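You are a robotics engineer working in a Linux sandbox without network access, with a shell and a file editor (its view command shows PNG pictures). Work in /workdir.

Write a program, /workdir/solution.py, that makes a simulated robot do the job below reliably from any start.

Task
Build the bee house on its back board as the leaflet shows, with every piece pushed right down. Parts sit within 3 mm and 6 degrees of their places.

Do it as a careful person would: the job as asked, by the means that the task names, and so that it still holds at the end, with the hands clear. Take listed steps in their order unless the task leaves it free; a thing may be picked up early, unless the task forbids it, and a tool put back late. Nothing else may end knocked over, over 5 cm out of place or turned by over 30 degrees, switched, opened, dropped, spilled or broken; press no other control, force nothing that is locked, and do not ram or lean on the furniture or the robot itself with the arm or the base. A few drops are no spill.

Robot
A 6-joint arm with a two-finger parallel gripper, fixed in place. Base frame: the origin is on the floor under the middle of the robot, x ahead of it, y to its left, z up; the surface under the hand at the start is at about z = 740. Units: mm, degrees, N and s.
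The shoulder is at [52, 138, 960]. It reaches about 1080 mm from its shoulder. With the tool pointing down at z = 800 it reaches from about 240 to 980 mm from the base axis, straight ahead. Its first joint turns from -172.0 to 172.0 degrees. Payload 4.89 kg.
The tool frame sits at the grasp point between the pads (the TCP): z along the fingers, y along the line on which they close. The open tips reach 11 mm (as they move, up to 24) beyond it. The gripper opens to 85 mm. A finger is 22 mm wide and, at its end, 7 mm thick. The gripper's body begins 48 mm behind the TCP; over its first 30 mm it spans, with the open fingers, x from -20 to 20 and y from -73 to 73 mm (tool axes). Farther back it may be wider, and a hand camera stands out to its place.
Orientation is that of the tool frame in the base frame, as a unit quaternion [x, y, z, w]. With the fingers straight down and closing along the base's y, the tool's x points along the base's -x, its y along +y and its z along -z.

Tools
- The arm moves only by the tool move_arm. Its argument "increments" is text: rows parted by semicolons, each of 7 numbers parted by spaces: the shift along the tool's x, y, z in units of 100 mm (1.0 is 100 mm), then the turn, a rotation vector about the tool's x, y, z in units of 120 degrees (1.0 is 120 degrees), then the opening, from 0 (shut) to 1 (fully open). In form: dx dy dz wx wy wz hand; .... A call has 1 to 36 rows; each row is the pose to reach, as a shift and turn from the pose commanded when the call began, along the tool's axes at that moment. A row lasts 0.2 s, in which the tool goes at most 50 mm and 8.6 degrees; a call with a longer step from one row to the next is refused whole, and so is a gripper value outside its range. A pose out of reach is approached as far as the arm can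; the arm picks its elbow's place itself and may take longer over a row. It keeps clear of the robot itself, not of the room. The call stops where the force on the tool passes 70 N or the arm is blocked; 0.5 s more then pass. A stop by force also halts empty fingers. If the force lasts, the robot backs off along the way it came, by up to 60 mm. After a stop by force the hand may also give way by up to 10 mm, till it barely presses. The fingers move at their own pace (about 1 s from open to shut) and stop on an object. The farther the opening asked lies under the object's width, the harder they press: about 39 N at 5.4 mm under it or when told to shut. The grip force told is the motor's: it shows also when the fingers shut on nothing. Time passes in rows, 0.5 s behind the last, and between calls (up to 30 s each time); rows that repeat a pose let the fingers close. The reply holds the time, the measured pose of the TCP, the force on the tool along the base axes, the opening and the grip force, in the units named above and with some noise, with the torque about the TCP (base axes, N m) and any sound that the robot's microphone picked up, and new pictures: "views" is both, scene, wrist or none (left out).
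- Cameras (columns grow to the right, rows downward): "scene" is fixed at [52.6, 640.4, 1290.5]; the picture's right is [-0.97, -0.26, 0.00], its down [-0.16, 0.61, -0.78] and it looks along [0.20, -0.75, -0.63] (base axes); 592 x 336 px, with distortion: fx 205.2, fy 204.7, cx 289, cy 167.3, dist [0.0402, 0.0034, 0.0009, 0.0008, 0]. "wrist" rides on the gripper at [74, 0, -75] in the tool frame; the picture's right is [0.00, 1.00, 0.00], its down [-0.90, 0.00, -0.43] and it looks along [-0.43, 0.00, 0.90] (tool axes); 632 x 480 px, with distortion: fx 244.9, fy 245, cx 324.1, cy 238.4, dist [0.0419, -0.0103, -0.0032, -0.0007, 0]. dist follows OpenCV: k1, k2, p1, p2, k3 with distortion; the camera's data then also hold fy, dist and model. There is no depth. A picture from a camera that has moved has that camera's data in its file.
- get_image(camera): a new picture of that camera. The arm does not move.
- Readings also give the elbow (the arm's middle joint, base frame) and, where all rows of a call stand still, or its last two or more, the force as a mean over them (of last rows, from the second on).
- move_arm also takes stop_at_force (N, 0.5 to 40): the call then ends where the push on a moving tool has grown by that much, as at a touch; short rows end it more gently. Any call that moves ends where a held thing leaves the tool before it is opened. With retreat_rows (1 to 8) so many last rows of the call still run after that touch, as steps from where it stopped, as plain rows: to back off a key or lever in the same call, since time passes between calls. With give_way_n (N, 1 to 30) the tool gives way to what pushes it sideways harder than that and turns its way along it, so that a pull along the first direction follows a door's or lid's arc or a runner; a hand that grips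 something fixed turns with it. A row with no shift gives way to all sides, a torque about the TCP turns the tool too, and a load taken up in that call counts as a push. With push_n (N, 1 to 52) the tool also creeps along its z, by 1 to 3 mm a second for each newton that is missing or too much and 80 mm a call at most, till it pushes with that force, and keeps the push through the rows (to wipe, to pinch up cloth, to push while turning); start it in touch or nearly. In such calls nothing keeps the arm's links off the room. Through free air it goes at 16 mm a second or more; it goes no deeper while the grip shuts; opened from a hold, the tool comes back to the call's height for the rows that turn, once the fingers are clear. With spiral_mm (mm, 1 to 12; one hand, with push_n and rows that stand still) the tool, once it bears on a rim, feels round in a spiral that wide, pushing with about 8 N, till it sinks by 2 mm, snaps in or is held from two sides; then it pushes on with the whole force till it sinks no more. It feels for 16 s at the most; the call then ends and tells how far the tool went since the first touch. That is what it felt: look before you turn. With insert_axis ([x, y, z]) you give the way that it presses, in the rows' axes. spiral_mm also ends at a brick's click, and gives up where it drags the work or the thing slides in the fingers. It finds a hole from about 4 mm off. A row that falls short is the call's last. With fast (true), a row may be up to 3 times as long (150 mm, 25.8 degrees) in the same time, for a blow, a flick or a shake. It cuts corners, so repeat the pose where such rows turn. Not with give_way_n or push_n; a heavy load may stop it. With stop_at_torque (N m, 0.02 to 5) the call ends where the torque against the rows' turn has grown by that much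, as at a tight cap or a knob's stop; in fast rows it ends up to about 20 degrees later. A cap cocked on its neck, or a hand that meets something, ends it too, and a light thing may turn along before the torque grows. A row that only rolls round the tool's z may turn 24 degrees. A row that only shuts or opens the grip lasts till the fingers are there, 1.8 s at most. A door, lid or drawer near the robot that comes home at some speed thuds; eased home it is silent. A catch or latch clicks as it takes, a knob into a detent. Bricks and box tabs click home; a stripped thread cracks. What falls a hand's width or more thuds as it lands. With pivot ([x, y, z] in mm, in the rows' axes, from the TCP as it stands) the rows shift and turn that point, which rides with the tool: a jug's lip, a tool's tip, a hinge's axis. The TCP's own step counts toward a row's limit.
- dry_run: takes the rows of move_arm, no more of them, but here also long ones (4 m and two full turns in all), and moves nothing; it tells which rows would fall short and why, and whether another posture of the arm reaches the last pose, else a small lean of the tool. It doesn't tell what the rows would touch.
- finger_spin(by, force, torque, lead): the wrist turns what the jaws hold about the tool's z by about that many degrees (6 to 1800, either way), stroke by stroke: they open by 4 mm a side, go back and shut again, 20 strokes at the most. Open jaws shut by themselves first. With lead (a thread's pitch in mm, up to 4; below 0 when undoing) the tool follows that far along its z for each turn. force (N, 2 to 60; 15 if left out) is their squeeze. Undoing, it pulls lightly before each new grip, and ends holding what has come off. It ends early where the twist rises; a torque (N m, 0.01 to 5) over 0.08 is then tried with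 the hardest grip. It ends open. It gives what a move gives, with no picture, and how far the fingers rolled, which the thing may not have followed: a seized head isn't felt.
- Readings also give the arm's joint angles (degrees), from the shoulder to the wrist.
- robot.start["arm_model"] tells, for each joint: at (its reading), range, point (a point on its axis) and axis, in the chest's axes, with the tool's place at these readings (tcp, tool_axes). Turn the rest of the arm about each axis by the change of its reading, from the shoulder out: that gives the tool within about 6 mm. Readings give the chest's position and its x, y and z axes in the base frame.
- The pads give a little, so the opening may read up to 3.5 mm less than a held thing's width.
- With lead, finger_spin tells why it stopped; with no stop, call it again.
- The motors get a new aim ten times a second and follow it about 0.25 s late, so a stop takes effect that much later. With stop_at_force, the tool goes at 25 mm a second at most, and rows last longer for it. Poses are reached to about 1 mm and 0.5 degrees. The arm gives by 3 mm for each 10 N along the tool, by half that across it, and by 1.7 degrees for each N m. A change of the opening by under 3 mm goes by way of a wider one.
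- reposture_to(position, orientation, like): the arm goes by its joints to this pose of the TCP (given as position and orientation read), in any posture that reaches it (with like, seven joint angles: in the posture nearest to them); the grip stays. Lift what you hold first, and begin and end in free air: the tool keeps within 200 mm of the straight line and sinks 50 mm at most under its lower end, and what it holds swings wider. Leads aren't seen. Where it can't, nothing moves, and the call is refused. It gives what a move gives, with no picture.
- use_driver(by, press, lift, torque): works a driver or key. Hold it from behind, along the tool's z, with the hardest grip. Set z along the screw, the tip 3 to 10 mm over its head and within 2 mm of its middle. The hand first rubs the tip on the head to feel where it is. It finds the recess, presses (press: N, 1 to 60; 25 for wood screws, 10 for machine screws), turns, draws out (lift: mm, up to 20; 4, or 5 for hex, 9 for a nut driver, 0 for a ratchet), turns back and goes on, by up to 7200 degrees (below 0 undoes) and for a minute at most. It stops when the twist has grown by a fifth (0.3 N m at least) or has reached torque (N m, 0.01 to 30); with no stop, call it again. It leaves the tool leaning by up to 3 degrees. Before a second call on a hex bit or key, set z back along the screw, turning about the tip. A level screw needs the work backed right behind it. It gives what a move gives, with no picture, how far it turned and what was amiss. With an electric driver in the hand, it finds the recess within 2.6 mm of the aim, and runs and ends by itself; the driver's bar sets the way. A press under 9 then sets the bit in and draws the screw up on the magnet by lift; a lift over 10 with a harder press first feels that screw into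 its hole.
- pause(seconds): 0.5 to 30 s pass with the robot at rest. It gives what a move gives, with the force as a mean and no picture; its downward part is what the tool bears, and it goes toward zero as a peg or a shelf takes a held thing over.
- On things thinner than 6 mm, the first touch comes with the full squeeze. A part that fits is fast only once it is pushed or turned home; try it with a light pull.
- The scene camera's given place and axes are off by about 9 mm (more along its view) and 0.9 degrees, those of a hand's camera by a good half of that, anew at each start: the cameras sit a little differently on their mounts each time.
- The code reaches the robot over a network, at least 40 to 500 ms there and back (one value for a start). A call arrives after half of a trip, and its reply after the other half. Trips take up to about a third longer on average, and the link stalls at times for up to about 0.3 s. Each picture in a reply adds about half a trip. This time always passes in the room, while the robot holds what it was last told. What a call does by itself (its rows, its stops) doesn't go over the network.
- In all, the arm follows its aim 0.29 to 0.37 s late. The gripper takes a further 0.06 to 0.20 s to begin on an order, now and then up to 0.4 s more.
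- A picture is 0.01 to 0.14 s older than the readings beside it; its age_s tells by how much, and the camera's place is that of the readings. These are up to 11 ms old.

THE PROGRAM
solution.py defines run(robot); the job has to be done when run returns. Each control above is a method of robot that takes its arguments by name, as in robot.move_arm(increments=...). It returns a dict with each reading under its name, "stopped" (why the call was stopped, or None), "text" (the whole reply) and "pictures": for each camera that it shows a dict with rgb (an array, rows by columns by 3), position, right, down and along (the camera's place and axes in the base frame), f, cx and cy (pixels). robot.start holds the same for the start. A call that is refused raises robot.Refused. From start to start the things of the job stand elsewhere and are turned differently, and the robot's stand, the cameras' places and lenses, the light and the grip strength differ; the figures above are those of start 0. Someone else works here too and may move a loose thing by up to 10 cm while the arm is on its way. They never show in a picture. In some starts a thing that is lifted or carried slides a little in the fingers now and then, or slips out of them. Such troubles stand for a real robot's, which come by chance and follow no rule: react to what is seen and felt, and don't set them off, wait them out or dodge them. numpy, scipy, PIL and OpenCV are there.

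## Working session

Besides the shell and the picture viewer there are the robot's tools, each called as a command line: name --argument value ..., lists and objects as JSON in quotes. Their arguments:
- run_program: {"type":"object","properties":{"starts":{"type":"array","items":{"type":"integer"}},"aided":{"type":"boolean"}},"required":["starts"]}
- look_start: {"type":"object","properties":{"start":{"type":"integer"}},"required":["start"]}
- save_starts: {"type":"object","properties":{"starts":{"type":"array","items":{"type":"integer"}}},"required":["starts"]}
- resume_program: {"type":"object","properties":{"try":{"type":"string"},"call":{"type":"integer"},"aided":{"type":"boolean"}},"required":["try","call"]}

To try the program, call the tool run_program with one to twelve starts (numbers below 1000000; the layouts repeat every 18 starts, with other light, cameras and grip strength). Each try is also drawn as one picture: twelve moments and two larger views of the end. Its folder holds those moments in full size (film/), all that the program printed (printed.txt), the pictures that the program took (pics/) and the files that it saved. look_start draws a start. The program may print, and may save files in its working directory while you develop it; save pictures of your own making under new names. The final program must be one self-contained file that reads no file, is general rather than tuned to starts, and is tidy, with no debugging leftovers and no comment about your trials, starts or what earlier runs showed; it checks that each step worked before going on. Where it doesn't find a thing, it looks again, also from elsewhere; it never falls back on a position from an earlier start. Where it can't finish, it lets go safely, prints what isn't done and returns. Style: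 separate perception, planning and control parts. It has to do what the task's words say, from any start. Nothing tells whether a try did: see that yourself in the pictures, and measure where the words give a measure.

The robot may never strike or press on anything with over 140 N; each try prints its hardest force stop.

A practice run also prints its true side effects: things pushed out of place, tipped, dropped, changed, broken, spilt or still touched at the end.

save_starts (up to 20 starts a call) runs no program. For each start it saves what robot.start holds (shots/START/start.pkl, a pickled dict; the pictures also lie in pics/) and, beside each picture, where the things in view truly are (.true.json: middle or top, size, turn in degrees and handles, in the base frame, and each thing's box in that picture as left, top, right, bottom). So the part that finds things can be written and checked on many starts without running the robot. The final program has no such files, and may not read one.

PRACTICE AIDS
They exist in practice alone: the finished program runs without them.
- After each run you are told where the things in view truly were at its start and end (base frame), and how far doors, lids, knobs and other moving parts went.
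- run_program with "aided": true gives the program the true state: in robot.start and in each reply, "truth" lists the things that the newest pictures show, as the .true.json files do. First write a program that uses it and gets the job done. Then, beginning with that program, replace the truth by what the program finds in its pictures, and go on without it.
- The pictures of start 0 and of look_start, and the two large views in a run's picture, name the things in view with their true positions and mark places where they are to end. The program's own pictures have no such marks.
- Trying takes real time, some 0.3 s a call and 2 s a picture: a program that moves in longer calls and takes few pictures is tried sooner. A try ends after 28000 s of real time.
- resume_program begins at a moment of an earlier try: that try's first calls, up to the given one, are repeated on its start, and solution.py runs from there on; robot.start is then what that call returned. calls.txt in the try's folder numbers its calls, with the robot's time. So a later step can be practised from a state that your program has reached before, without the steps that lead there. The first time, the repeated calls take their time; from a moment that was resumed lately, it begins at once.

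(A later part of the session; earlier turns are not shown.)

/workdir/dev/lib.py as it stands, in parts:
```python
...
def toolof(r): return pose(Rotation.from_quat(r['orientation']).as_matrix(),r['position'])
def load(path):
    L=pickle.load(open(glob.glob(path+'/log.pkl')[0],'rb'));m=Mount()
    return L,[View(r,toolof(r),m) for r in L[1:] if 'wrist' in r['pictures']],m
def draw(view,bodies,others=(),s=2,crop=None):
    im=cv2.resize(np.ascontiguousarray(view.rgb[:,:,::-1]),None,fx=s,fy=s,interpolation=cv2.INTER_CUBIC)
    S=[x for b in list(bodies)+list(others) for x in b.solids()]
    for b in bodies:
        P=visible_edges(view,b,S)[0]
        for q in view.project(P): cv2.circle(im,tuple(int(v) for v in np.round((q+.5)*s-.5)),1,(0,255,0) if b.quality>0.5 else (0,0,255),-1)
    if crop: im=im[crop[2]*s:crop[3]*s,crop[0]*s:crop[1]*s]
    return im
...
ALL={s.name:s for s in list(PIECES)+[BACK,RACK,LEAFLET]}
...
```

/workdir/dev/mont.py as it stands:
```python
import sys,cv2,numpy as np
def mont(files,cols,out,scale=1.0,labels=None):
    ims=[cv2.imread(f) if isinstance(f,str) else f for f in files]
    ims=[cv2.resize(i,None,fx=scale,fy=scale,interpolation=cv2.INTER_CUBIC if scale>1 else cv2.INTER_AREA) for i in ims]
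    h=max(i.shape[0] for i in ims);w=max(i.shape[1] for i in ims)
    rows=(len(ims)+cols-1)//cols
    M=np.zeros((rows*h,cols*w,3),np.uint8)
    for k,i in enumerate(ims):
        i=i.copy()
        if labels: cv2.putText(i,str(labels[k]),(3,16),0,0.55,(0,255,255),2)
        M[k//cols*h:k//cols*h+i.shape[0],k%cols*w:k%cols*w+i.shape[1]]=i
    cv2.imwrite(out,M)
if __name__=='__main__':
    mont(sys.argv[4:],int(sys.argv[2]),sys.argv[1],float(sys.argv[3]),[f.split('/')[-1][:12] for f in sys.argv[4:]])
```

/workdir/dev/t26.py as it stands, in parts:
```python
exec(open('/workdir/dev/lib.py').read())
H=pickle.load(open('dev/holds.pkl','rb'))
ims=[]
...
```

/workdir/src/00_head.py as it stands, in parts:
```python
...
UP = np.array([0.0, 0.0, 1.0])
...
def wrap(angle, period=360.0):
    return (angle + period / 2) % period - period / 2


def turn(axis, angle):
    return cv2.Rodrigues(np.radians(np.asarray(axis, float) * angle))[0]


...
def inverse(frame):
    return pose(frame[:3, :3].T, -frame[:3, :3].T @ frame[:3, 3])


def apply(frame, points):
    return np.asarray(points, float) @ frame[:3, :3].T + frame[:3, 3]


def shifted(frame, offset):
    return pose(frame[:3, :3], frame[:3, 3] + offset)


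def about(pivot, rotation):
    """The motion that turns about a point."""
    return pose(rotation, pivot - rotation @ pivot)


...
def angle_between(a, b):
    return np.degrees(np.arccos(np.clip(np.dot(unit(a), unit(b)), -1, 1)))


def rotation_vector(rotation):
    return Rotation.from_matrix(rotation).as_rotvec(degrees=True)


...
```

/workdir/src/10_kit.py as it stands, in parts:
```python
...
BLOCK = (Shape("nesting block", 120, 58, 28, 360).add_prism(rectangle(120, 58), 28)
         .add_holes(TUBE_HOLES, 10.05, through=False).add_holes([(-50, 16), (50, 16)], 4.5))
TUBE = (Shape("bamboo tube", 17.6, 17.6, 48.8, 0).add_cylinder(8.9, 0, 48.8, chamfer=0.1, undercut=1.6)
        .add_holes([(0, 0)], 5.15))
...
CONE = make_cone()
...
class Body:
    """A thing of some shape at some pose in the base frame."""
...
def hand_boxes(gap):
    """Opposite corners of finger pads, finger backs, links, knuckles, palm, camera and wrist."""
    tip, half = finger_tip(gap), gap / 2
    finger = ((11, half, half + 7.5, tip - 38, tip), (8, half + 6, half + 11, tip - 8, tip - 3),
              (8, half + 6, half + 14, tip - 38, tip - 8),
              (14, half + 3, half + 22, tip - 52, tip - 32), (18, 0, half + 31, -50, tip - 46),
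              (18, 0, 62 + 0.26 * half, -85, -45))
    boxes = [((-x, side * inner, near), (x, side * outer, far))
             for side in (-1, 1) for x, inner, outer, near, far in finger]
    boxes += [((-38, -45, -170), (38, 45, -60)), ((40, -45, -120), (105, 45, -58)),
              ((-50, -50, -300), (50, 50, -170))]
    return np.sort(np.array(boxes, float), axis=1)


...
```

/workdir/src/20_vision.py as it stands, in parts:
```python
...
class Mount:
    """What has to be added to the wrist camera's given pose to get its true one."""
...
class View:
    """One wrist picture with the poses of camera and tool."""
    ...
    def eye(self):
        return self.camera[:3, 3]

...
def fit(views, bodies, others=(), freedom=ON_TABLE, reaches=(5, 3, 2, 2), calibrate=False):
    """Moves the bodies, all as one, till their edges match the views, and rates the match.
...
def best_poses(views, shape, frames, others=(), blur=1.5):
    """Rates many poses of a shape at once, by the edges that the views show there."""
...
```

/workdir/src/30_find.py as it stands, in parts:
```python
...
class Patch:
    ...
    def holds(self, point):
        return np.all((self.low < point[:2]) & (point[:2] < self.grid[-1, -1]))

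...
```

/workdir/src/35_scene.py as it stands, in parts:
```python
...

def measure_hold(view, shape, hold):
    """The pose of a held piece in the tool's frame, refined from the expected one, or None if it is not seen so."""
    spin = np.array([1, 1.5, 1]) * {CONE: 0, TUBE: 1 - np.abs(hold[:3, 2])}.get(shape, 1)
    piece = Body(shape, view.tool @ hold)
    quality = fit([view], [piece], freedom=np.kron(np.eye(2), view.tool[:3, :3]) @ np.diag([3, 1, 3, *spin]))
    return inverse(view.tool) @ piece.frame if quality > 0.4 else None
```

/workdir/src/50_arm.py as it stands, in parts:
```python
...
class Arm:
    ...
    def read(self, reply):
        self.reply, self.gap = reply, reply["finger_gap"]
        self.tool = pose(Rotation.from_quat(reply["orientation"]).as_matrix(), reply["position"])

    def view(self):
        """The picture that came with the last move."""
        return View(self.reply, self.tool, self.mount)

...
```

View /workdir/dev/a.png

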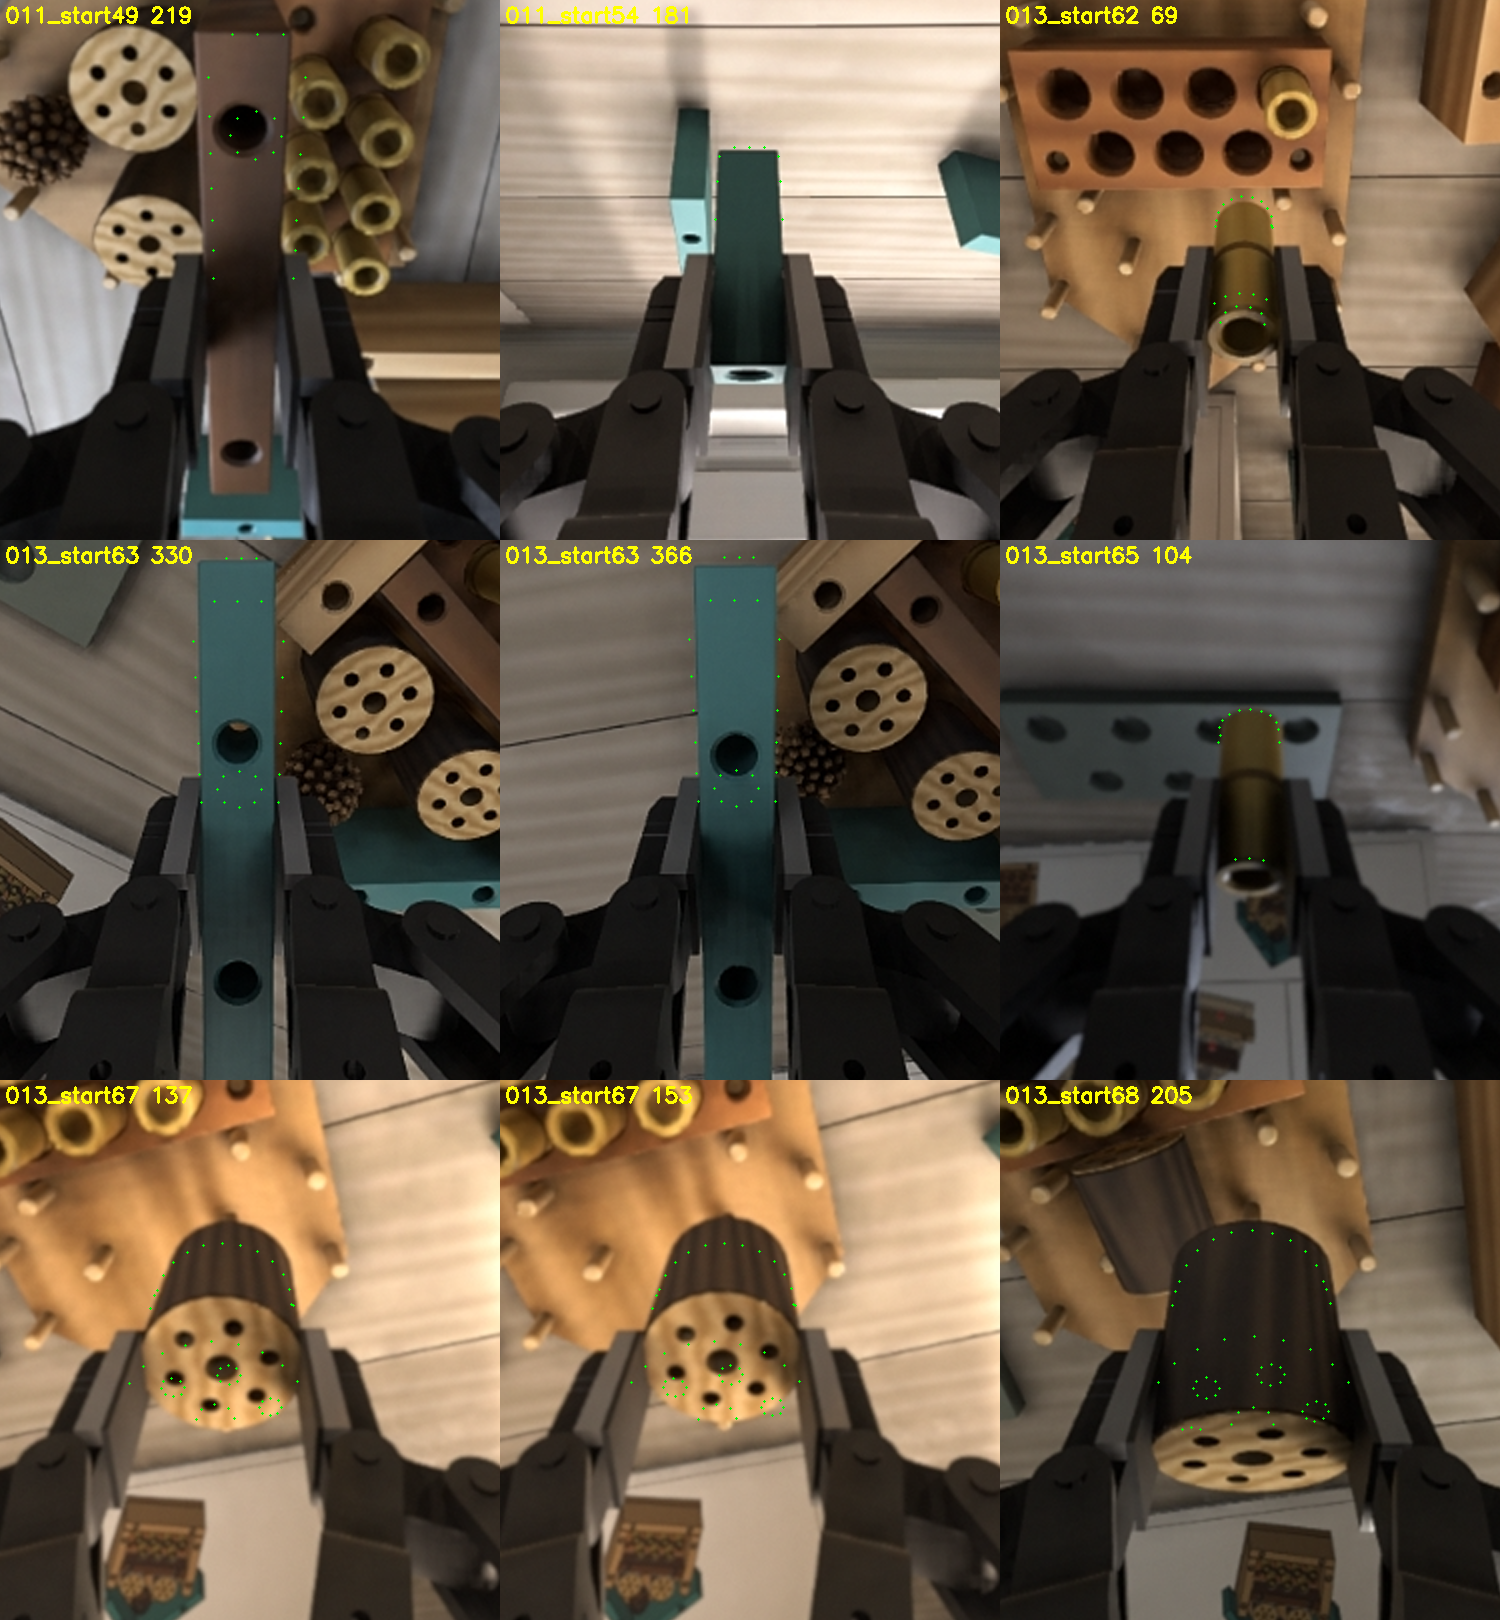

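```bash
cd /workdir && cp -r src dev/src_bak6 && python3 - <<'EOF'
import re
p='src/10_kit.py';s=open(p).read()
s=s.replace("""(14, half + 3, half + 22, tip - 52, tip - 32), (18, 0, half + 31, -50, tip - 46),
              (18, 0, 62 + 0.26 * half, -85, -45))""","""(14, half + 3, half + 22, tip - 52, tip - 32), (18, min(half + 2, 18), half + 31, -50, tip - 46),
              (18, 0, 62 + 0.26 * half, -85, -45))""")
open(p,'w').write(s)
p='src/35_scene.py';s=open(p).read()
i=s.index('def measure_hold')
s=s[:i]+'''def measure_hold(view, shape, hold):
    """The pose of a held piece in the tool's frame, or None if the view does not tell it.

    It is sought at the expected pose first, and then wherever the piece may have slid or swung to.
    """
    def match(frame):
        piece = Body(shape, frame)
        fit([view], [piece], freedom=np.kron(np.eye(2), view.tool[:3, :3]) @ np.diag([3, 1, 3, *spin]))
        return piece

    spin = np.array([1, 1.5, 1]) * {CONE: 0, TUBE: 1 - np.abs(hold[:3, 2])}.get(shape, 1)
    best = expected = match(view.tool @ hold)
    if expected.quality < (0.55 if shape is CONE else 0.7):
        shifts, guesses = np.mgrid[-16:17:1.5, 0:1, -8:24:1.5].reshape(3, -1).T, []
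        for pitch in range(-60, 61, 4) if shape is not CONE else (0,):
            swung = about(12 * UP, turn((0, 1, 0), pitch)) @ hold
            frames = view.tool @ [shifted(swung, shift) for shift in shifts]
            scores = best_poses([view], shape, frames)
            guesses.append((scores.max(), frames[scores.argmax()]))
        matches = [match(frame) for _, frame in sorted(guesses, key=lambda guess: -guess[0])[:8]]
        best = max(matches + [expected], key=lambda piece: piece.quality + 0.15 * (piece is expected))
    return inverse(view.tool) @ best.frame if best.quality > (0.4 if best is expected else 0.6) else None
'''
open(p,'w').write(s)
EOF
cat > dev/t25.py <<'EOF'
exec(open('/workdir/dev/lib.py').read())
H=pickle.load(open('dev/holds.pkl','rb'))
by=collections.defaultdict(list);ims=[]
for run,n,name,before,after,d,corr,t in H:
    m=Mount();m.correction=corr;v=View(d,toolof(d),m);shape=ALL[name]
    t0=time.time();h=measure_hold(v,shape,before);t0=time.time()-t0
    piece=Body(shape,v.tool@(before if h is None else h));fit([v],[piece],freedom=np.zeros((6,1)),reaches=(2,))
    def err(h): return np.full(4,np.nan) if t is None or h is None else np.r_[Body(shape,h).middle-apply(inverse(v.tool),t['centre']),wrap(angle_between((v.tool@h)[:3,2],UP),180).__abs__()-abs(wrap(t['tilt'],180))]
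    by[name].append((piece.quality,piece.evidence,err(h),err(after)))
    if t0>0.15 or h is None:
        print(run,n,name,'None' if h is None else (Body(shape,h).middle-Body(shape,before).middle,rotation_vector(h[:3,:3]@before[:3,:3].T)),round(piece.quality,2),round(piece.evidence),err(h),round(t0,2))
        im=draw(v,[piece],s=1,crop=(200,450,150,440));cv2.putText(im,f'{run[9:]} {n}',(5,22),0,0.7,(0,255,255),2);ims.append(im)
for k,l in by.items():
    print(k,len(l),np.percentile([x[0] for x in l],[0,10,50,90]),np.percentile([x[1] for x in l],[0,50,100]))
    for j in (2,3): e=np.array([x[j] for x in l]);print('    ',np.nanmean(e,0),np.nanstd(e,0),np.nanmax(np.abs(e),0))
mont(ims[:42],7,'dev/a.png')
EOF
python3 dev/t25.py 2>&1 | grep -v -i warn
```

```text
  for j in (2,3): e=np.array([x[j] for x in l]);print('    ',np.nanmean(e,0),np.nanstd(e,0),np.nanmax(np.abs(e),0))
  var = nanvar(a, axis=axis, dtype=dtype, out=out, ddof=ddof,
  for j in (2,3): e=np.array([x[j] for x in l]);print('    ',np.nanmean(e,0),np.nanstd(e,0),np.nanmax(np.abs(e),0))
011_start49 93 nesting block (array([-0.07, -1.75, -0.03]), array([ 0.07, -0.42, -0.04])) 0.62 275 [ 1.16 -1.59  0.13  0.59] 0.89
011_start49 131 bamboo tube (array([ 0.14, -1.6 ,  0.78]), array([-0.05,  0.38, -0.  ])) 0.5 37 [ 0.99 -1.67  1.25 -0.42] 0.5
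011_start49 147 bamboo tube (array([-14.81,  -0.84,  13.73]), array([-1.5 ,  0.15, -0.01])) 0.67 36 [-13.76  -0.92  13.99   1.67] 0.38
011_start49 158 bamboo tube (array([ 0.08, -1.59,  0.56]), array([-0.65,  0.52, -0.01])) 0.85 36 [ 0.53 -2.01  1.33  0.6 ] 0.36
011_start49 219 shelf board (array([-0.04,  0.02,  3.25]), array([-0.06,  0.59, -0.42])) 0.42 53 [ 0.79  0.14 -0.18 -0.33] 0.39
011_start50 219 roof board (array([-0.76,  0.18,  3.66]), array([ 0.13, -2.21,  0.13])) 0.94 55 [-1.47  0.83  0.14  0.36] 0.42
011_start51 36 bamboo tube (array([ 0.38,  0.26, -1.89]), array([0.42, 1.05, 0.  ])) 0.59 28 [-0.34  0.91 -1.77  0.89] 0.37
011_start51 45 bamboo tube (array([ 0.66,  0.76, -1.68]), array([0.21, 0.79, 0.  ])) 0.55 29 [-0.55  0.74 -2.56  1.1 ] 0.35
011_start51 54 bamboo tube (array([ 0.17,  0.01, -0.26]), array([-0.16,  0.44, -0.  ])) 0.63 31 [-0.3   0.16 -1.14  0.58] 0.36
011_start51 63 bamboo tube (array([-0.63,  0.78,  0.65]), array([0.37, 0.6 , 0.  ])) 0.78 30 [-0.35  0.62  0.78  1.07] 0.38
011_start51 83 bamboo tube (array([-7.79,  0.58, 11.49]), array([1.22, 4.11, 0.05])) 0.62 32 [-8.65  0.77 11.52  3.16] 0.38
011_start51 92 bamboo tube (array([-0.37, -0.01, -0.99]), array([-0.03,  0.55,  0.  ])) 0.64 28 [-0.5  -0.02 -1.37  0.35] 0.38
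011_start52 25 nesting block (array([ 0.13,  0.62, -0.19]), array([ 0.38, -0.23,  0.01])) 0.64 260 [-0.89  0.85 -0.48  0.44] 0.83
011_start53 183 ridge post (array([ 0.93, -0.13, -2.68]), array([-0.08, -2.73,  0.01])) 0.81 24 [ 0.65  0.11 -3.21  3.  ] 0.48
011_start54 25 nesting block (array([-0.02,  0.06, -0.59]), array([-0.24, -0.53, -0.27])) 0.69 260 [-0.15 -0.   -0.94  0.77] 1.09
011_start57 202 ridge post (array([-0.86, -0.58,  1.22]), array([-0.07, -0.62, -0.02])) 0.79 24 [-1.09 -0.36  1.45  0.72] 0.33
011_start59 42 bamboo tube (array([ 0.54, -0.32, -2.04]), array([ 0.4 ,  0.49, -0.  ])) 0.57 30 [-0.18 -0.75 -2.47  0.66] 0.38
011_start59 53 bamboo tube (array([-5.45, -0.31, 12.39]), array([-0.4 ,  7.99, -0.02])) 0.72 31 [-5.8   0.07 12.17  8.11] 0.36
011_start59 62 bamboo tube (array([-0.38, -0.48,  0.9 ]), array([-0.51,  1.16, -0.  ])) 0.59 31 [-0.51 -0.48  0.68  1.28] 0.36
011_start59 82 bamboo tube (array([ 0.57, -0.28,  0.45]), array([-0.37,  0.48, -0.01])) 0.65 29 [-0.17 -0.35  0.63  0.63] 0.36
011_start59 102 bamboo tube (array([ 1.17, -0.29, -1.64]), array([0.1 , 1.14, 0.  ])) 0.7 29 [ 0.94 -0.3  -1.56  1.24] 0.37
011_start59 212 side board (array([ 0.54, -0.32,  0.04]), array([-0.12,  0.02, -0.19])) 0.69 25 [-0.17 -0.47  0.33  0.18] 0.35
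011_start59 221 ridge post (array([-1.69, -0.3 ,  1.75]), array([-0.04, -0.5 ,  0.02])) 0.74 23 [-2.85 -0.24  2.63 -0.63] 0.31
011_start61 79 bamboo tube (array([-2.05,  0.17,  1.21]), array([0.08, 1.31, 0.  ])) 0.62 29 [-2.37  0.34  2.46  1.18] 0.49
013_start62 58 bamboo tube (array([ 0.51,  0.48, -0.09]), array([0.76, 0.51, 0.  ])) 0.53 29 [-0.16  0.18 -0.38  1.03] 0.37
013_start63 36 nesting block (array([ 0.16,  0.57, -0.07]), array([-0.11, -0.05,  0.25])) 0.64 230 [-1.34  0.6  -0.35  0.19] 0.8
013_start63 330 roof board (array([-1.42, -0.46, -1.11]), array([ -0.18, -18.75,  -0.22])) 0.96 38 [-0.67  0.56 -0.36 -0.45] 0.4
013_start63 335 roof board (array([-1.33,  0.03, -0.78]), array([  0.04, -13.75,   0.1 ])) 1.0 38 [-0.95  0.19  0.26  0.6 ] 0.39
013_start63 343 roof board (array([-1.17,  0.37, -0.45]), array([  0.21, -13.46,   0.03])) 0.94 38 [-0.84  0.48  0.16  0.52] 0.38
013_start63 348 roof board (array([-0.94,  0.02, -1.19]), array([  0.04, -14.24,   0.05])) 1.0 38 [-1.28  0.15 -0.47  0.17] 0.39
013_start63 353 roof board (array([-0.73,  0.09, -1.62]), array([  0.09, -14.85,  -0.2 ])) 1.0 38 [-0.9   0.47  0.4  -0.18] 0.42
013_start63 361 roof board (array([-0.99,  0.23, -1.47]), array([  0.14, -14.86,  -0.17])) 1.0 38 [-0.87  0.83  0.03  0.04] 0.39
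013_start63 366 roof board (array([-1.  , -0.02, -2.02]), array([  0.05, -14.03,  -0.18])) 1.0 38 [-0.89 -0.19 -0.04  0.31] 0.38
013_start63 371 roof board (array([-0.42,  0.21, -1.8 ]), array([  0.09, -10.18,  -0.06])) 1.0 38 [-1.43  0.27 -0.44 -0.27] 0.39
013_start64 75 nesting block (array([-0.37,  0.52, -0.16]), array([ 0.37, -0.41, -0.03])) 0.59 242 [-1.45  0.9  -0.75  0.38] 0.79
013_start65 47 bamboo tube (array([ 0.63,  0.25, -2.17]), array([0.32, 1.05, 0.  ])) 0.59 30 [ 1.08  0.74 -2.7   0.8 ] 0.36
013_start65 56 bamboo tube (array([-1.65,  0.9 ,  0.51]), array([0.15, 0.41, 0.  ])) 0.58 29 [-0.82  0.71 -0.31  0.49] 0.36
013_start65 65 bamboo tube (array([ 0.98,  0.05, -0.43]), array([-0.12,  0.19, -0.  ])) 0.63 27 [-0.15  0.09 -0.35  0.25] 0.37
013_start65 76 bamboo tube (array([0.13, 0.2 , 0.88]), array([-0.13,  0.79,  0.  ])) 0.65 30 [0.2  0.49 0.25 0.74] 0.37
013_start65 85 bamboo tube (array([ 1.03,  0.13, -1.28]), array([-0.17, -0.03, -0.  ])) 0.68 29 [-0.03 -0.12 -1.4   0.17] 0.36
013_start65 94 bamboo tube (array([-0.28,  0.25,  0.07]), array([-0.42,  0.25, -0.  ])) 0.61 31 [ 0.22 -0.1  -0.46  0.6 ] 0.36
013_start65 124 bamboo tube (array([-1.07,  0.32, -0.34]), array([0.27, 0.51, 0.01])) 0.62 29 [-0.22 -0.16 -0.36  0.48] 0.37
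013_start65 257 ridge post (array([-1.64,  0.03,  1.79]), array([-0.11, -0.26,  0.04])) 0.69 24 [-1.38  0.51  1.29 -0.73] 0.32
013_start67 59 bamboo tube (array([-0.11,  0.47, -0.17]), array([0.85, 0.98, 0.01])) 0.65 30 [-0.27  1.08 -0.49  0.98] 0.36
013_start67 68 bamboo tube (array([ 0.13,  0.57, -0.2 ]), array([0.35, 0.52, 0.  ])) 0.62 30 [-0.79  0.97  0.28 -0.58] 0.35
013_start67 77 bamboo tube (array([-0.19, -0.3 ,  0.25]), array([0.  , 1.03, 0.  ])) 0.7 31 [-0.48  0.02  0.22  0.92] 0.37
013_start67 128 bamboo tube (array([-6.65, -0.2 ,  9.44]), array([-0.6 ,  4.72, -0.02])) 0.73 32 [-6.55 -0.03  9.31  5.12] 0.36
013_start67 137 drilled log (array([ 0.14,  0.99, 18.02]), array([-0.95,  0.12,  0.06])) 0.98 111 [nan nan nan nan] 0.52
013_start67 145 drilled log (array([ 0.29,  0.65, 17.77]), array([-0.82,  0.9 ,  0.1 ])) 0.99 112 [nan nan nan nan] 0.51
013_start67 153 drilled log (array([ 0.17,  0.06, 20.68]), array([0.17, 0.47, 0.06])) 0.99 113 [nan nan nan nan] 0.51
013_start67 161 drilled log (array([ 0.4 ,  0.5 , 20.64]), array([0.11, 1.02, 0.07])) 0.99 113 [nan nan nan nan] 0.53
013_start67 167 drilled log (array([-0.15,  0.43, 20.41]), array([0.28, 0.09, 0.04])) 0.98 113 [nan nan nan nan] 0.55
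013_start68 193 drilled log (array([ 0.23, -0.32, -0.54]), array([ 0.18,  8.09, -0.51])) 1.0 109 [nan nan nan nan] 0.55
013_start68 198 drilled log (array([ 0.55, -0.09, -1.86]), array([-0.13, 22.13, -0.15])) 0.97 110 [nan nan nan nan] 0.54
013_start68 205 drilled log (array([-0.04,  0.04, -1.89]), array([-0.09, 22.12, -0.15])) 0.95 110 [nan nan nan nan] 0.53
013_start68 211 drilled log (array([-0.18, -0.24, -5.25]), array([ 0.02, -2.5 , -0.32])) 0.99 108 [nan nan nan nan] 0.52
013_start68 218 drilled log (array([ 0.29, -0.14, -5.1 ]), array([-0.04, -2.49, -0.28])) 1.0 108 [nan nan nan nan] 0.52
013_start69 36 nesting block (array([ 0.35, -0.13, -0.14]), array([-0.24,  0.03,  0.26])) 0.65 264 [-0.67  0.17 -1.61 -0.78] 0.76
013_start69 90 bamboo tube (array([-0.25,  0.02,  0.28]), array([-0.2,  0.8, -0. ])) 0.68 31 [-0.67 -0.21 -0.09  0.77] 0.36
nesting block 19 [0.59 0.64 0.73 0.79] [178.1 234.2 275.2]
     [-0.54  0.16 -0.61  0.39] [0.66 0.66 0.45 0.42] [1.54 1.59 1.61 0.92]
     [-0.58  0.25 -0.49  0.57] [0.63 0.67 0.44 0.43] [1.48 1.76 1.51 1.09]
bamboo tube 139 [0.5  0.63 0.85 0.97] [13.4 30.  36.9]
     [-0.53 -0.1   0.16  0.42] [1.62 0.61 2.17 0.95] [13.76  2.32 13.99  8.11]
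     [-0.14 -0.11 -0.35  0.27] [0.62 0.6  0.82 0.45] [2.21 2.29 4.31 2.78]
drilled log 48 [0.95 0.97 0.99 1.  ] [103.5 109.2 113.1]
     [-0.53 -0.2  -0.81  0.38] [0. 0. 0. 0.] [0.53 0.2  0.81 0.38]
     [-0.49 -0.2  -0.99  0.53] [0. 0. 0. 0.] [0.49 0.2  0.99 0.53]
pine cone 14 [0.63 0.68 0.73 0.78] [33. 43. 46.]
     [nan nan nan nan] [nan nan nan nan] [nan nan nan nan]
     [nan nan nan nan] [nan nan nan nan] [nan nan nan nan]
shelf board 14 [0.42 0.73 0.83 0.9 ] [30.2 49.6 53.6]
     [-0.33  0.18 -0.39 -0.37] [0.8  0.71 1.09 1.1 ] [2.23 1.32 3.08 3.91]
     [-0.37  0.14 -0.44 -0.4 ] [0.77 0.7  1.5  1.12] [2.14 1.08 3.3  3.94]
floor board 10 [0.86 0.89 0.94 0.97] [33.  46.1 60.6]
     [-0.2   0.27 -0.16  0.1 ] [0.36 0.48 0.49 0.64] [0.87 0.97 1.06 1.4 ]
     [-0.14  0.3   0.08  0.18] [0.6  0.55 0.65 0.66] [1.29 1.2  1.39 1.57]
side board 24 [0.69 0.82 0.88 0.95] [24.8 35.1 52.6]
     [-0.47  0.18 -0.22  0.23] [0.48 0.33 0.65 0.33] [1.33 0.7  2.04 0.73]
     [-0.49  0.18 -0.08  0.25] [0.49 0.32 0.87 0.34] [1.39 0.69 2.04 0.94]
ridge post 15 [0.69 0.73 0.84 0.98] [10.4 23.9 24.3]
     [-1.21  0.02  0.38  0.4 ] [0.83 0.48 1.23 0.96] [2.85 0.93 3.21 3.  ]
     [-1.15  0.11  0.31  0.17] [0.51 0.47 0.62 0.5 ] [2.29 0.99 1.28 0.94]
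roof board 33 [0.79 0.85 0.94 1.  ] [23.4 46.2 58. ]
     [-0.74  0.21 -0.12  0.1 ] [0.47 0.5  0.72 0.53] [1.64 1.31 2.6  0.97]
     [-0.51  0.23  0.16 -0.26] [0.39 0.56 1.51 1.93] [1.52 1.36 4.74 9.49]
```

```bash
cd /workdir && cat > dev/t26.py <<'EOF'
exec(open('/workdir/dev/lib.py').read())
H=pickle.load(open('dev/holds.pkl','rb'))
ims=[]
for run,n,name,before,after,d,corr,t in H:
    if (run[-2:],n) in [('49',147),('51',83),('59',53),('67',128),('62',69),('65',47),('53',183),('49',219)]:
        m=Mount();m.correction=corr;v=View(d,toolof(d),m);shape=ALL[name]
        for h in (before,measure_hold(v,shape,before)):
            b=Body(shape,v.tool@h);b.quality=1
            im=draw(v,[b],s=3,crop=(270,380,220,370));cv2.putText(im,f'{run[9:]} {n}',(5,22),0,0.7,(0,255,255),2);ims.append(im)
mont(ims,6,'dev/a.png')
EOF
python3 dev/t26.py
```

```text
(no output)
```

View /workdir/dev/a.png

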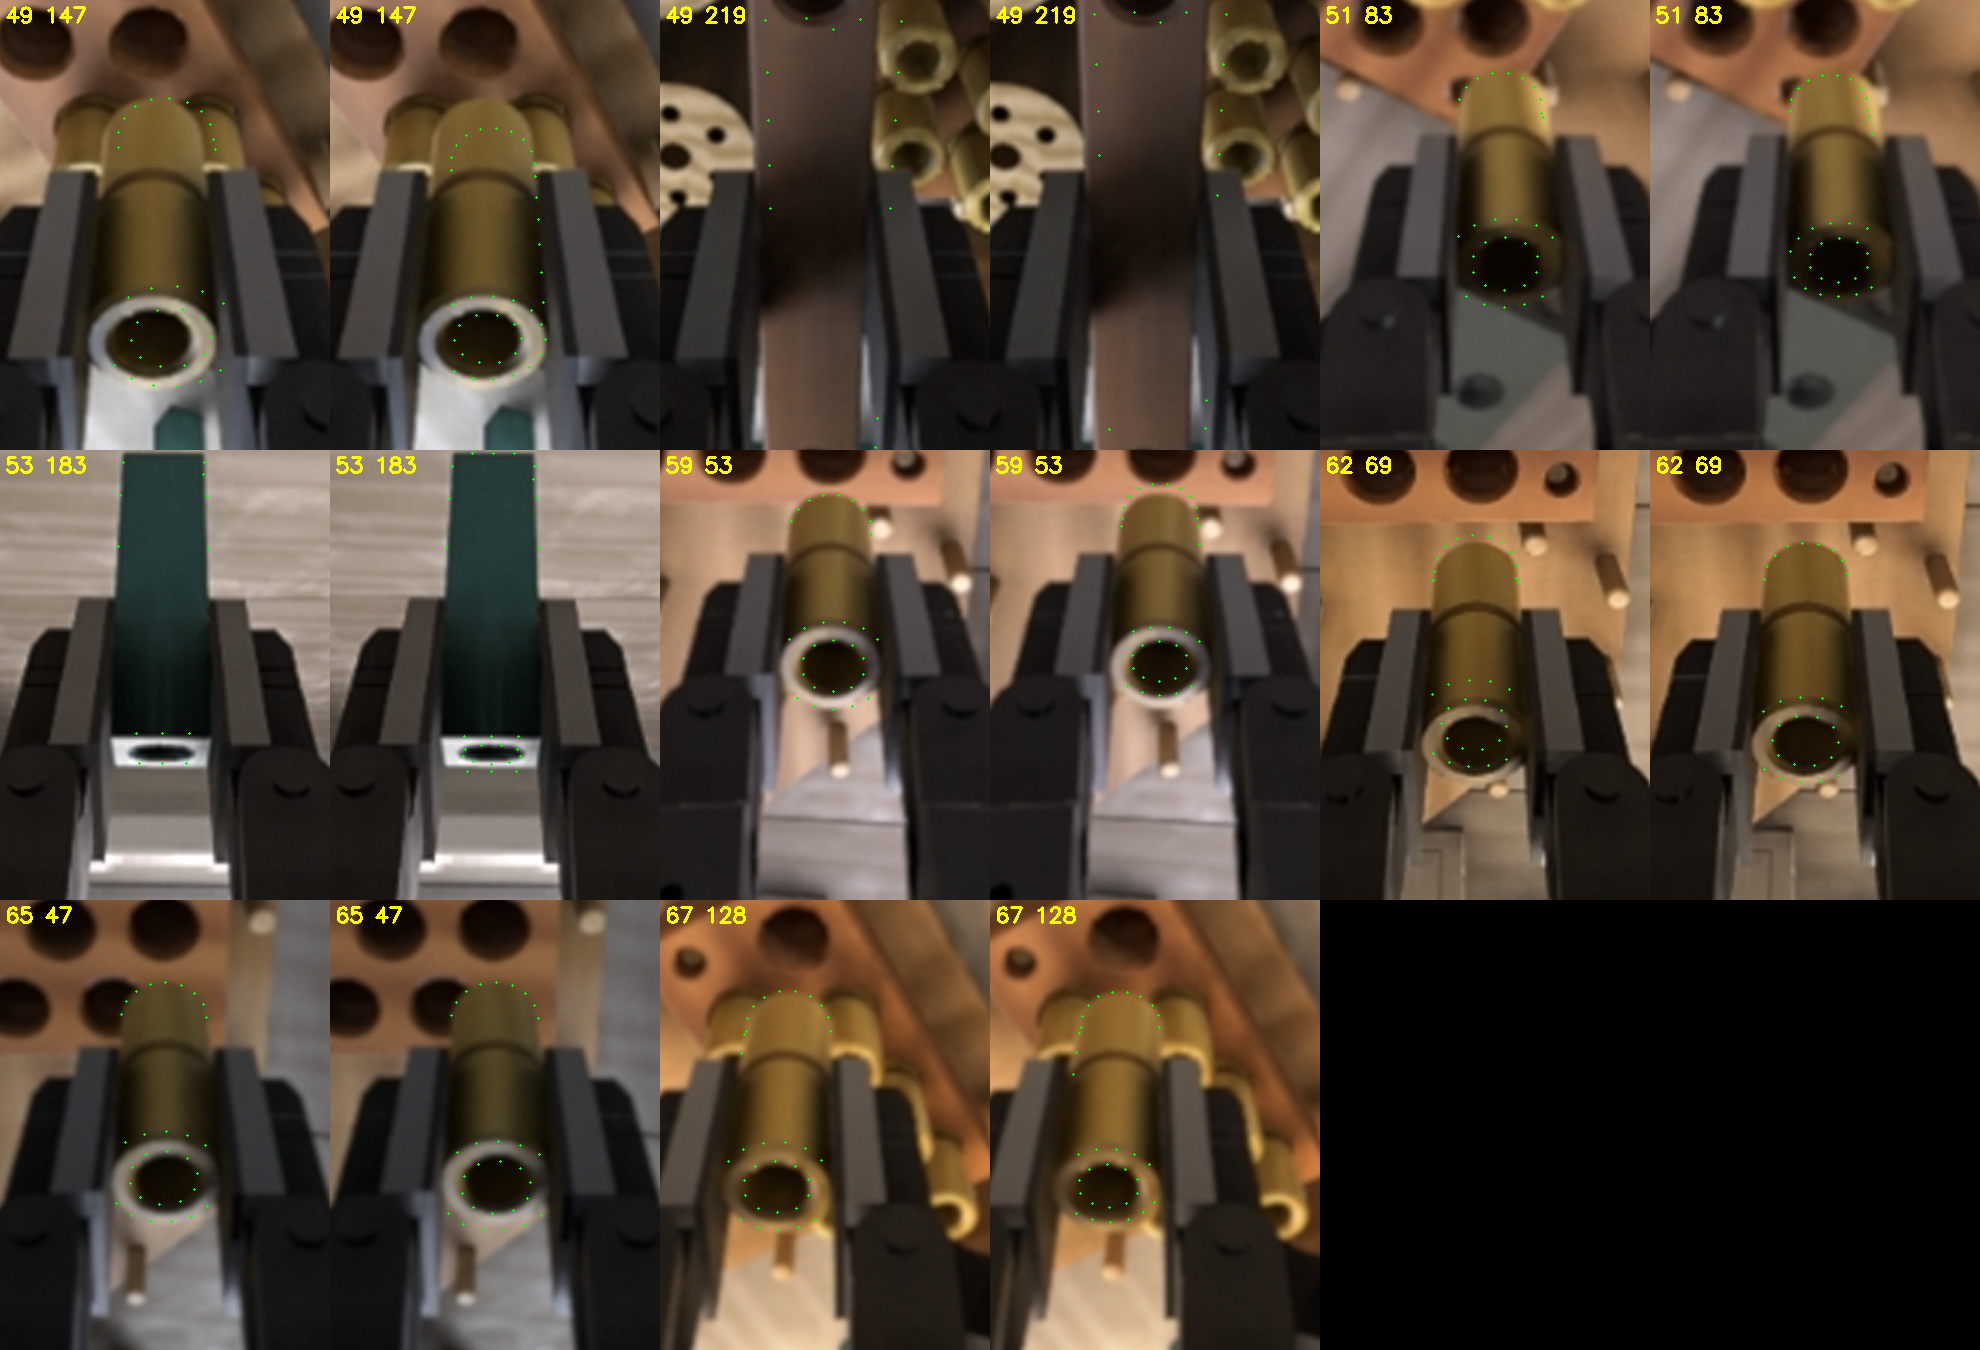

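```bash
cd /workdir && python3 - <<'EOF'
p='src/35_scene.py';s=open(p).read()
s=s.replace("""        best = max(matches + [expected], key=lambda piece: piece.quality + 0.15 * (piece is expected))
""","""        best = max(matches + [expected], key=lambda piece: piece.quality + 0.15 * (piece is expected)
                   - 0.012 * np.linalg.norm(piece.middle - expected.middle))
""").replace("if expected.quality < (0.55 if shape is CONE else 0.7):","if expected.quality < (0.55 if shape in (CONE, TUBE, BLOCK) else 0.7):")
open(p,'w').write(s)
EOF
python3 dev/t25.py 2>&1 | grep -v -i -E "warn|nanvar|for j" | grep -v -E "start6[378]" | cut -c1-170; grep -h -o -i ".\{40\}out of reach.\{120\}" runs/*/trace.txt | head -5; grep -l -i "out of reach" runs/*/trace.txt
```

```text
011_start49 131 bamboo tube (array([ 0.14, -1.6 ,  0.78]), array([-0.05,  0.38, -0.  ])) 0.5 37 [ 0.99 -1.67  1.25 -0.42] 0.37
011_start49 147 bamboo tube (array([ 0.57, -0.96,  0.02]), array([-0.02,  0.67, -0.  ])) 0.44 33 [ 1.62 -1.04  0.29  0.73] 0.37
011_start49 219 shelf board (array([-0.04,  0.02,  3.25]), array([-0.06,  0.59, -0.42])) 0.42 53 [ 0.79  0.14 -0.18 -0.33] 0.42
011_start50 219 roof board (array([-0.76,  0.18,  3.66]), array([ 0.13, -2.21,  0.13])) 0.94 55 [-1.47  0.83  0.14  0.36] 0.44
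011_start51 83 bamboo tube (array([0.27, 0.49, 0.41]), array([-0.05,  0.92,  0.  ])) 0.54 31 [-0.58  0.67  0.44  0.  ] 0.36
011_start53 183 ridge post (array([ 0.93, -0.13, -2.68]), array([-0.08, -2.73,  0.01])) 0.81 24 [ 0.65  0.11 -3.21  3.  ] 0.31
011_start57 202 ridge post (array([-0.86, -0.58,  1.22]), array([-0.07, -0.62, -0.02])) 0.79 24 [-1.09 -0.36  1.45  0.72] 0.32
011_start59 53 bamboo tube (array([ 0.44,  0.04, -0.95]), array([0.34, 0.47, 0.  ])) 0.44 29 [ 0.1   0.42 -1.17  0.82] 0.36
011_start59 212 side board (array([ 0.54, -0.32,  0.04]), array([-0.12,  0.02, -0.19])) 0.69 25 [-0.17 -0.47  0.33  0.18] 0.34
011_start59 221 ridge post (array([-1.69, -0.3 ,  1.75]), array([-0.04, -0.5 ,  0.02])) 0.74 23 [-2.85 -0.24  2.63 -0.63] 0.32
013_start65 257 ridge post (array([-1.64,  0.03,  1.79]), array([-0.11, -0.26,  0.04])) 0.69 24 [-1.38  0.51  1.29 -0.73] 0.35
nesting block 19 [0.59 0.64 0.73 0.79] [178.1 234.2 275.2]
     [-0.54  0.16 -0.61  0.39] [0.66 0.66 0.45 0.42] [1.54 1.59 1.61 0.92]
     [-0.58  0.25 -0.49  0.57] [0.63 0.67 0.44 0.43] [1.48 1.76 1.51 1.09]
bamboo tube 139 [0.44 0.62 0.85 0.97] [13.4 30.  36.9]
     [-0.28 -0.1  -0.19  0.31] [0.62 0.62 0.81 0.49] [2.37 2.32 2.76 2.78]
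     [-0.14 -0.11 -0.35  0.27] [0.62 0.6  0.82 0.45] [2.21 2.29 4.31 2.78]
drilled log 48 [0.95 0.97 0.99 1.  ] [103.5 109.2 113.1]
     [-0.53 -0.2  -0.81  0.38] [0. 0. 0. 0.] [0.53 0.2  0.81 0.38]
     [-0.49 -0.2  -0.99  0.53] [0. 0. 0. 0.] [0.49 0.2  0.99 0.53]
pine cone 14 [0.63 0.68 0.73 0.78] [33. 43. 46.]
     [nan nan nan nan] [nan nan nan nan] [nan nan nan nan]
     [nan nan nan nan] [nan nan nan nan] [nan nan nan nan]
shelf board 14 [0.42 0.73 0.83 0.9 ] [30.2 49.6 53.6]
     [-0.33  0.18 -0.39 -0.37] [0.8  0.71 1.09 1.1 ] [2.23 1.32 3.08 3.91]
     [-0.37  0.14 -0.44 -0.4 ] [0.77 0.7  1.5  1.12] [2.14 1.08 3.3  3.94]
floor board 10 [0.86 0.89 0.94 0.97] [33.  46.1 60.6]
     [-0.2   0.27 -0.16  0.1 ] [0.36 0.48 0.49 0.64] [0.87 0.97 1.06 1.4 ]
     [-0.14  0.3   0.08  0.18] [0.6  0.55 0.65 0.66] [1.29 1.2  1.39 1.57]
side board 24 [0.69 0.82 0.88 0.95] [24.8 35.1 52.6]
     [-0.47  0.18 -0.22  0.23] [0.48 0.33 0.65 0.33] [1.33 0.7  2.04 0.73]
     [-0.49  0.18 -0.08  0.25] [0.49 0.32 0.87 0.34] [1.39 0.69 2.04 0.94]
ridge post 15 [0.69 0.73 0.84 0.98] [10.4 23.9 24.3]
     [-1.21  0.02  0.38  0.4 ] [0.83 0.48 1.23 0.96] [2.85 0.93 3.21 3.  ]
     [-1.15  0.11  0.31  0.17] [0.51 0.47 0.62 0.5 ] [2.29 0.99 1.28 0.94]
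roof board 33 [0.79 0.85 0.94 1.  ] [23.4 46.2 58. ]
     [-0.81  0.21 -0.09  0.18] [0.58 0.5  0.74 0.64] [2.01 1.31 2.6  1.51]
     [-0.51  0.23  0.16 -0.26] [0.39 0.56 1.51 1.93] [1.52 1.36 4.74 9.49]
```

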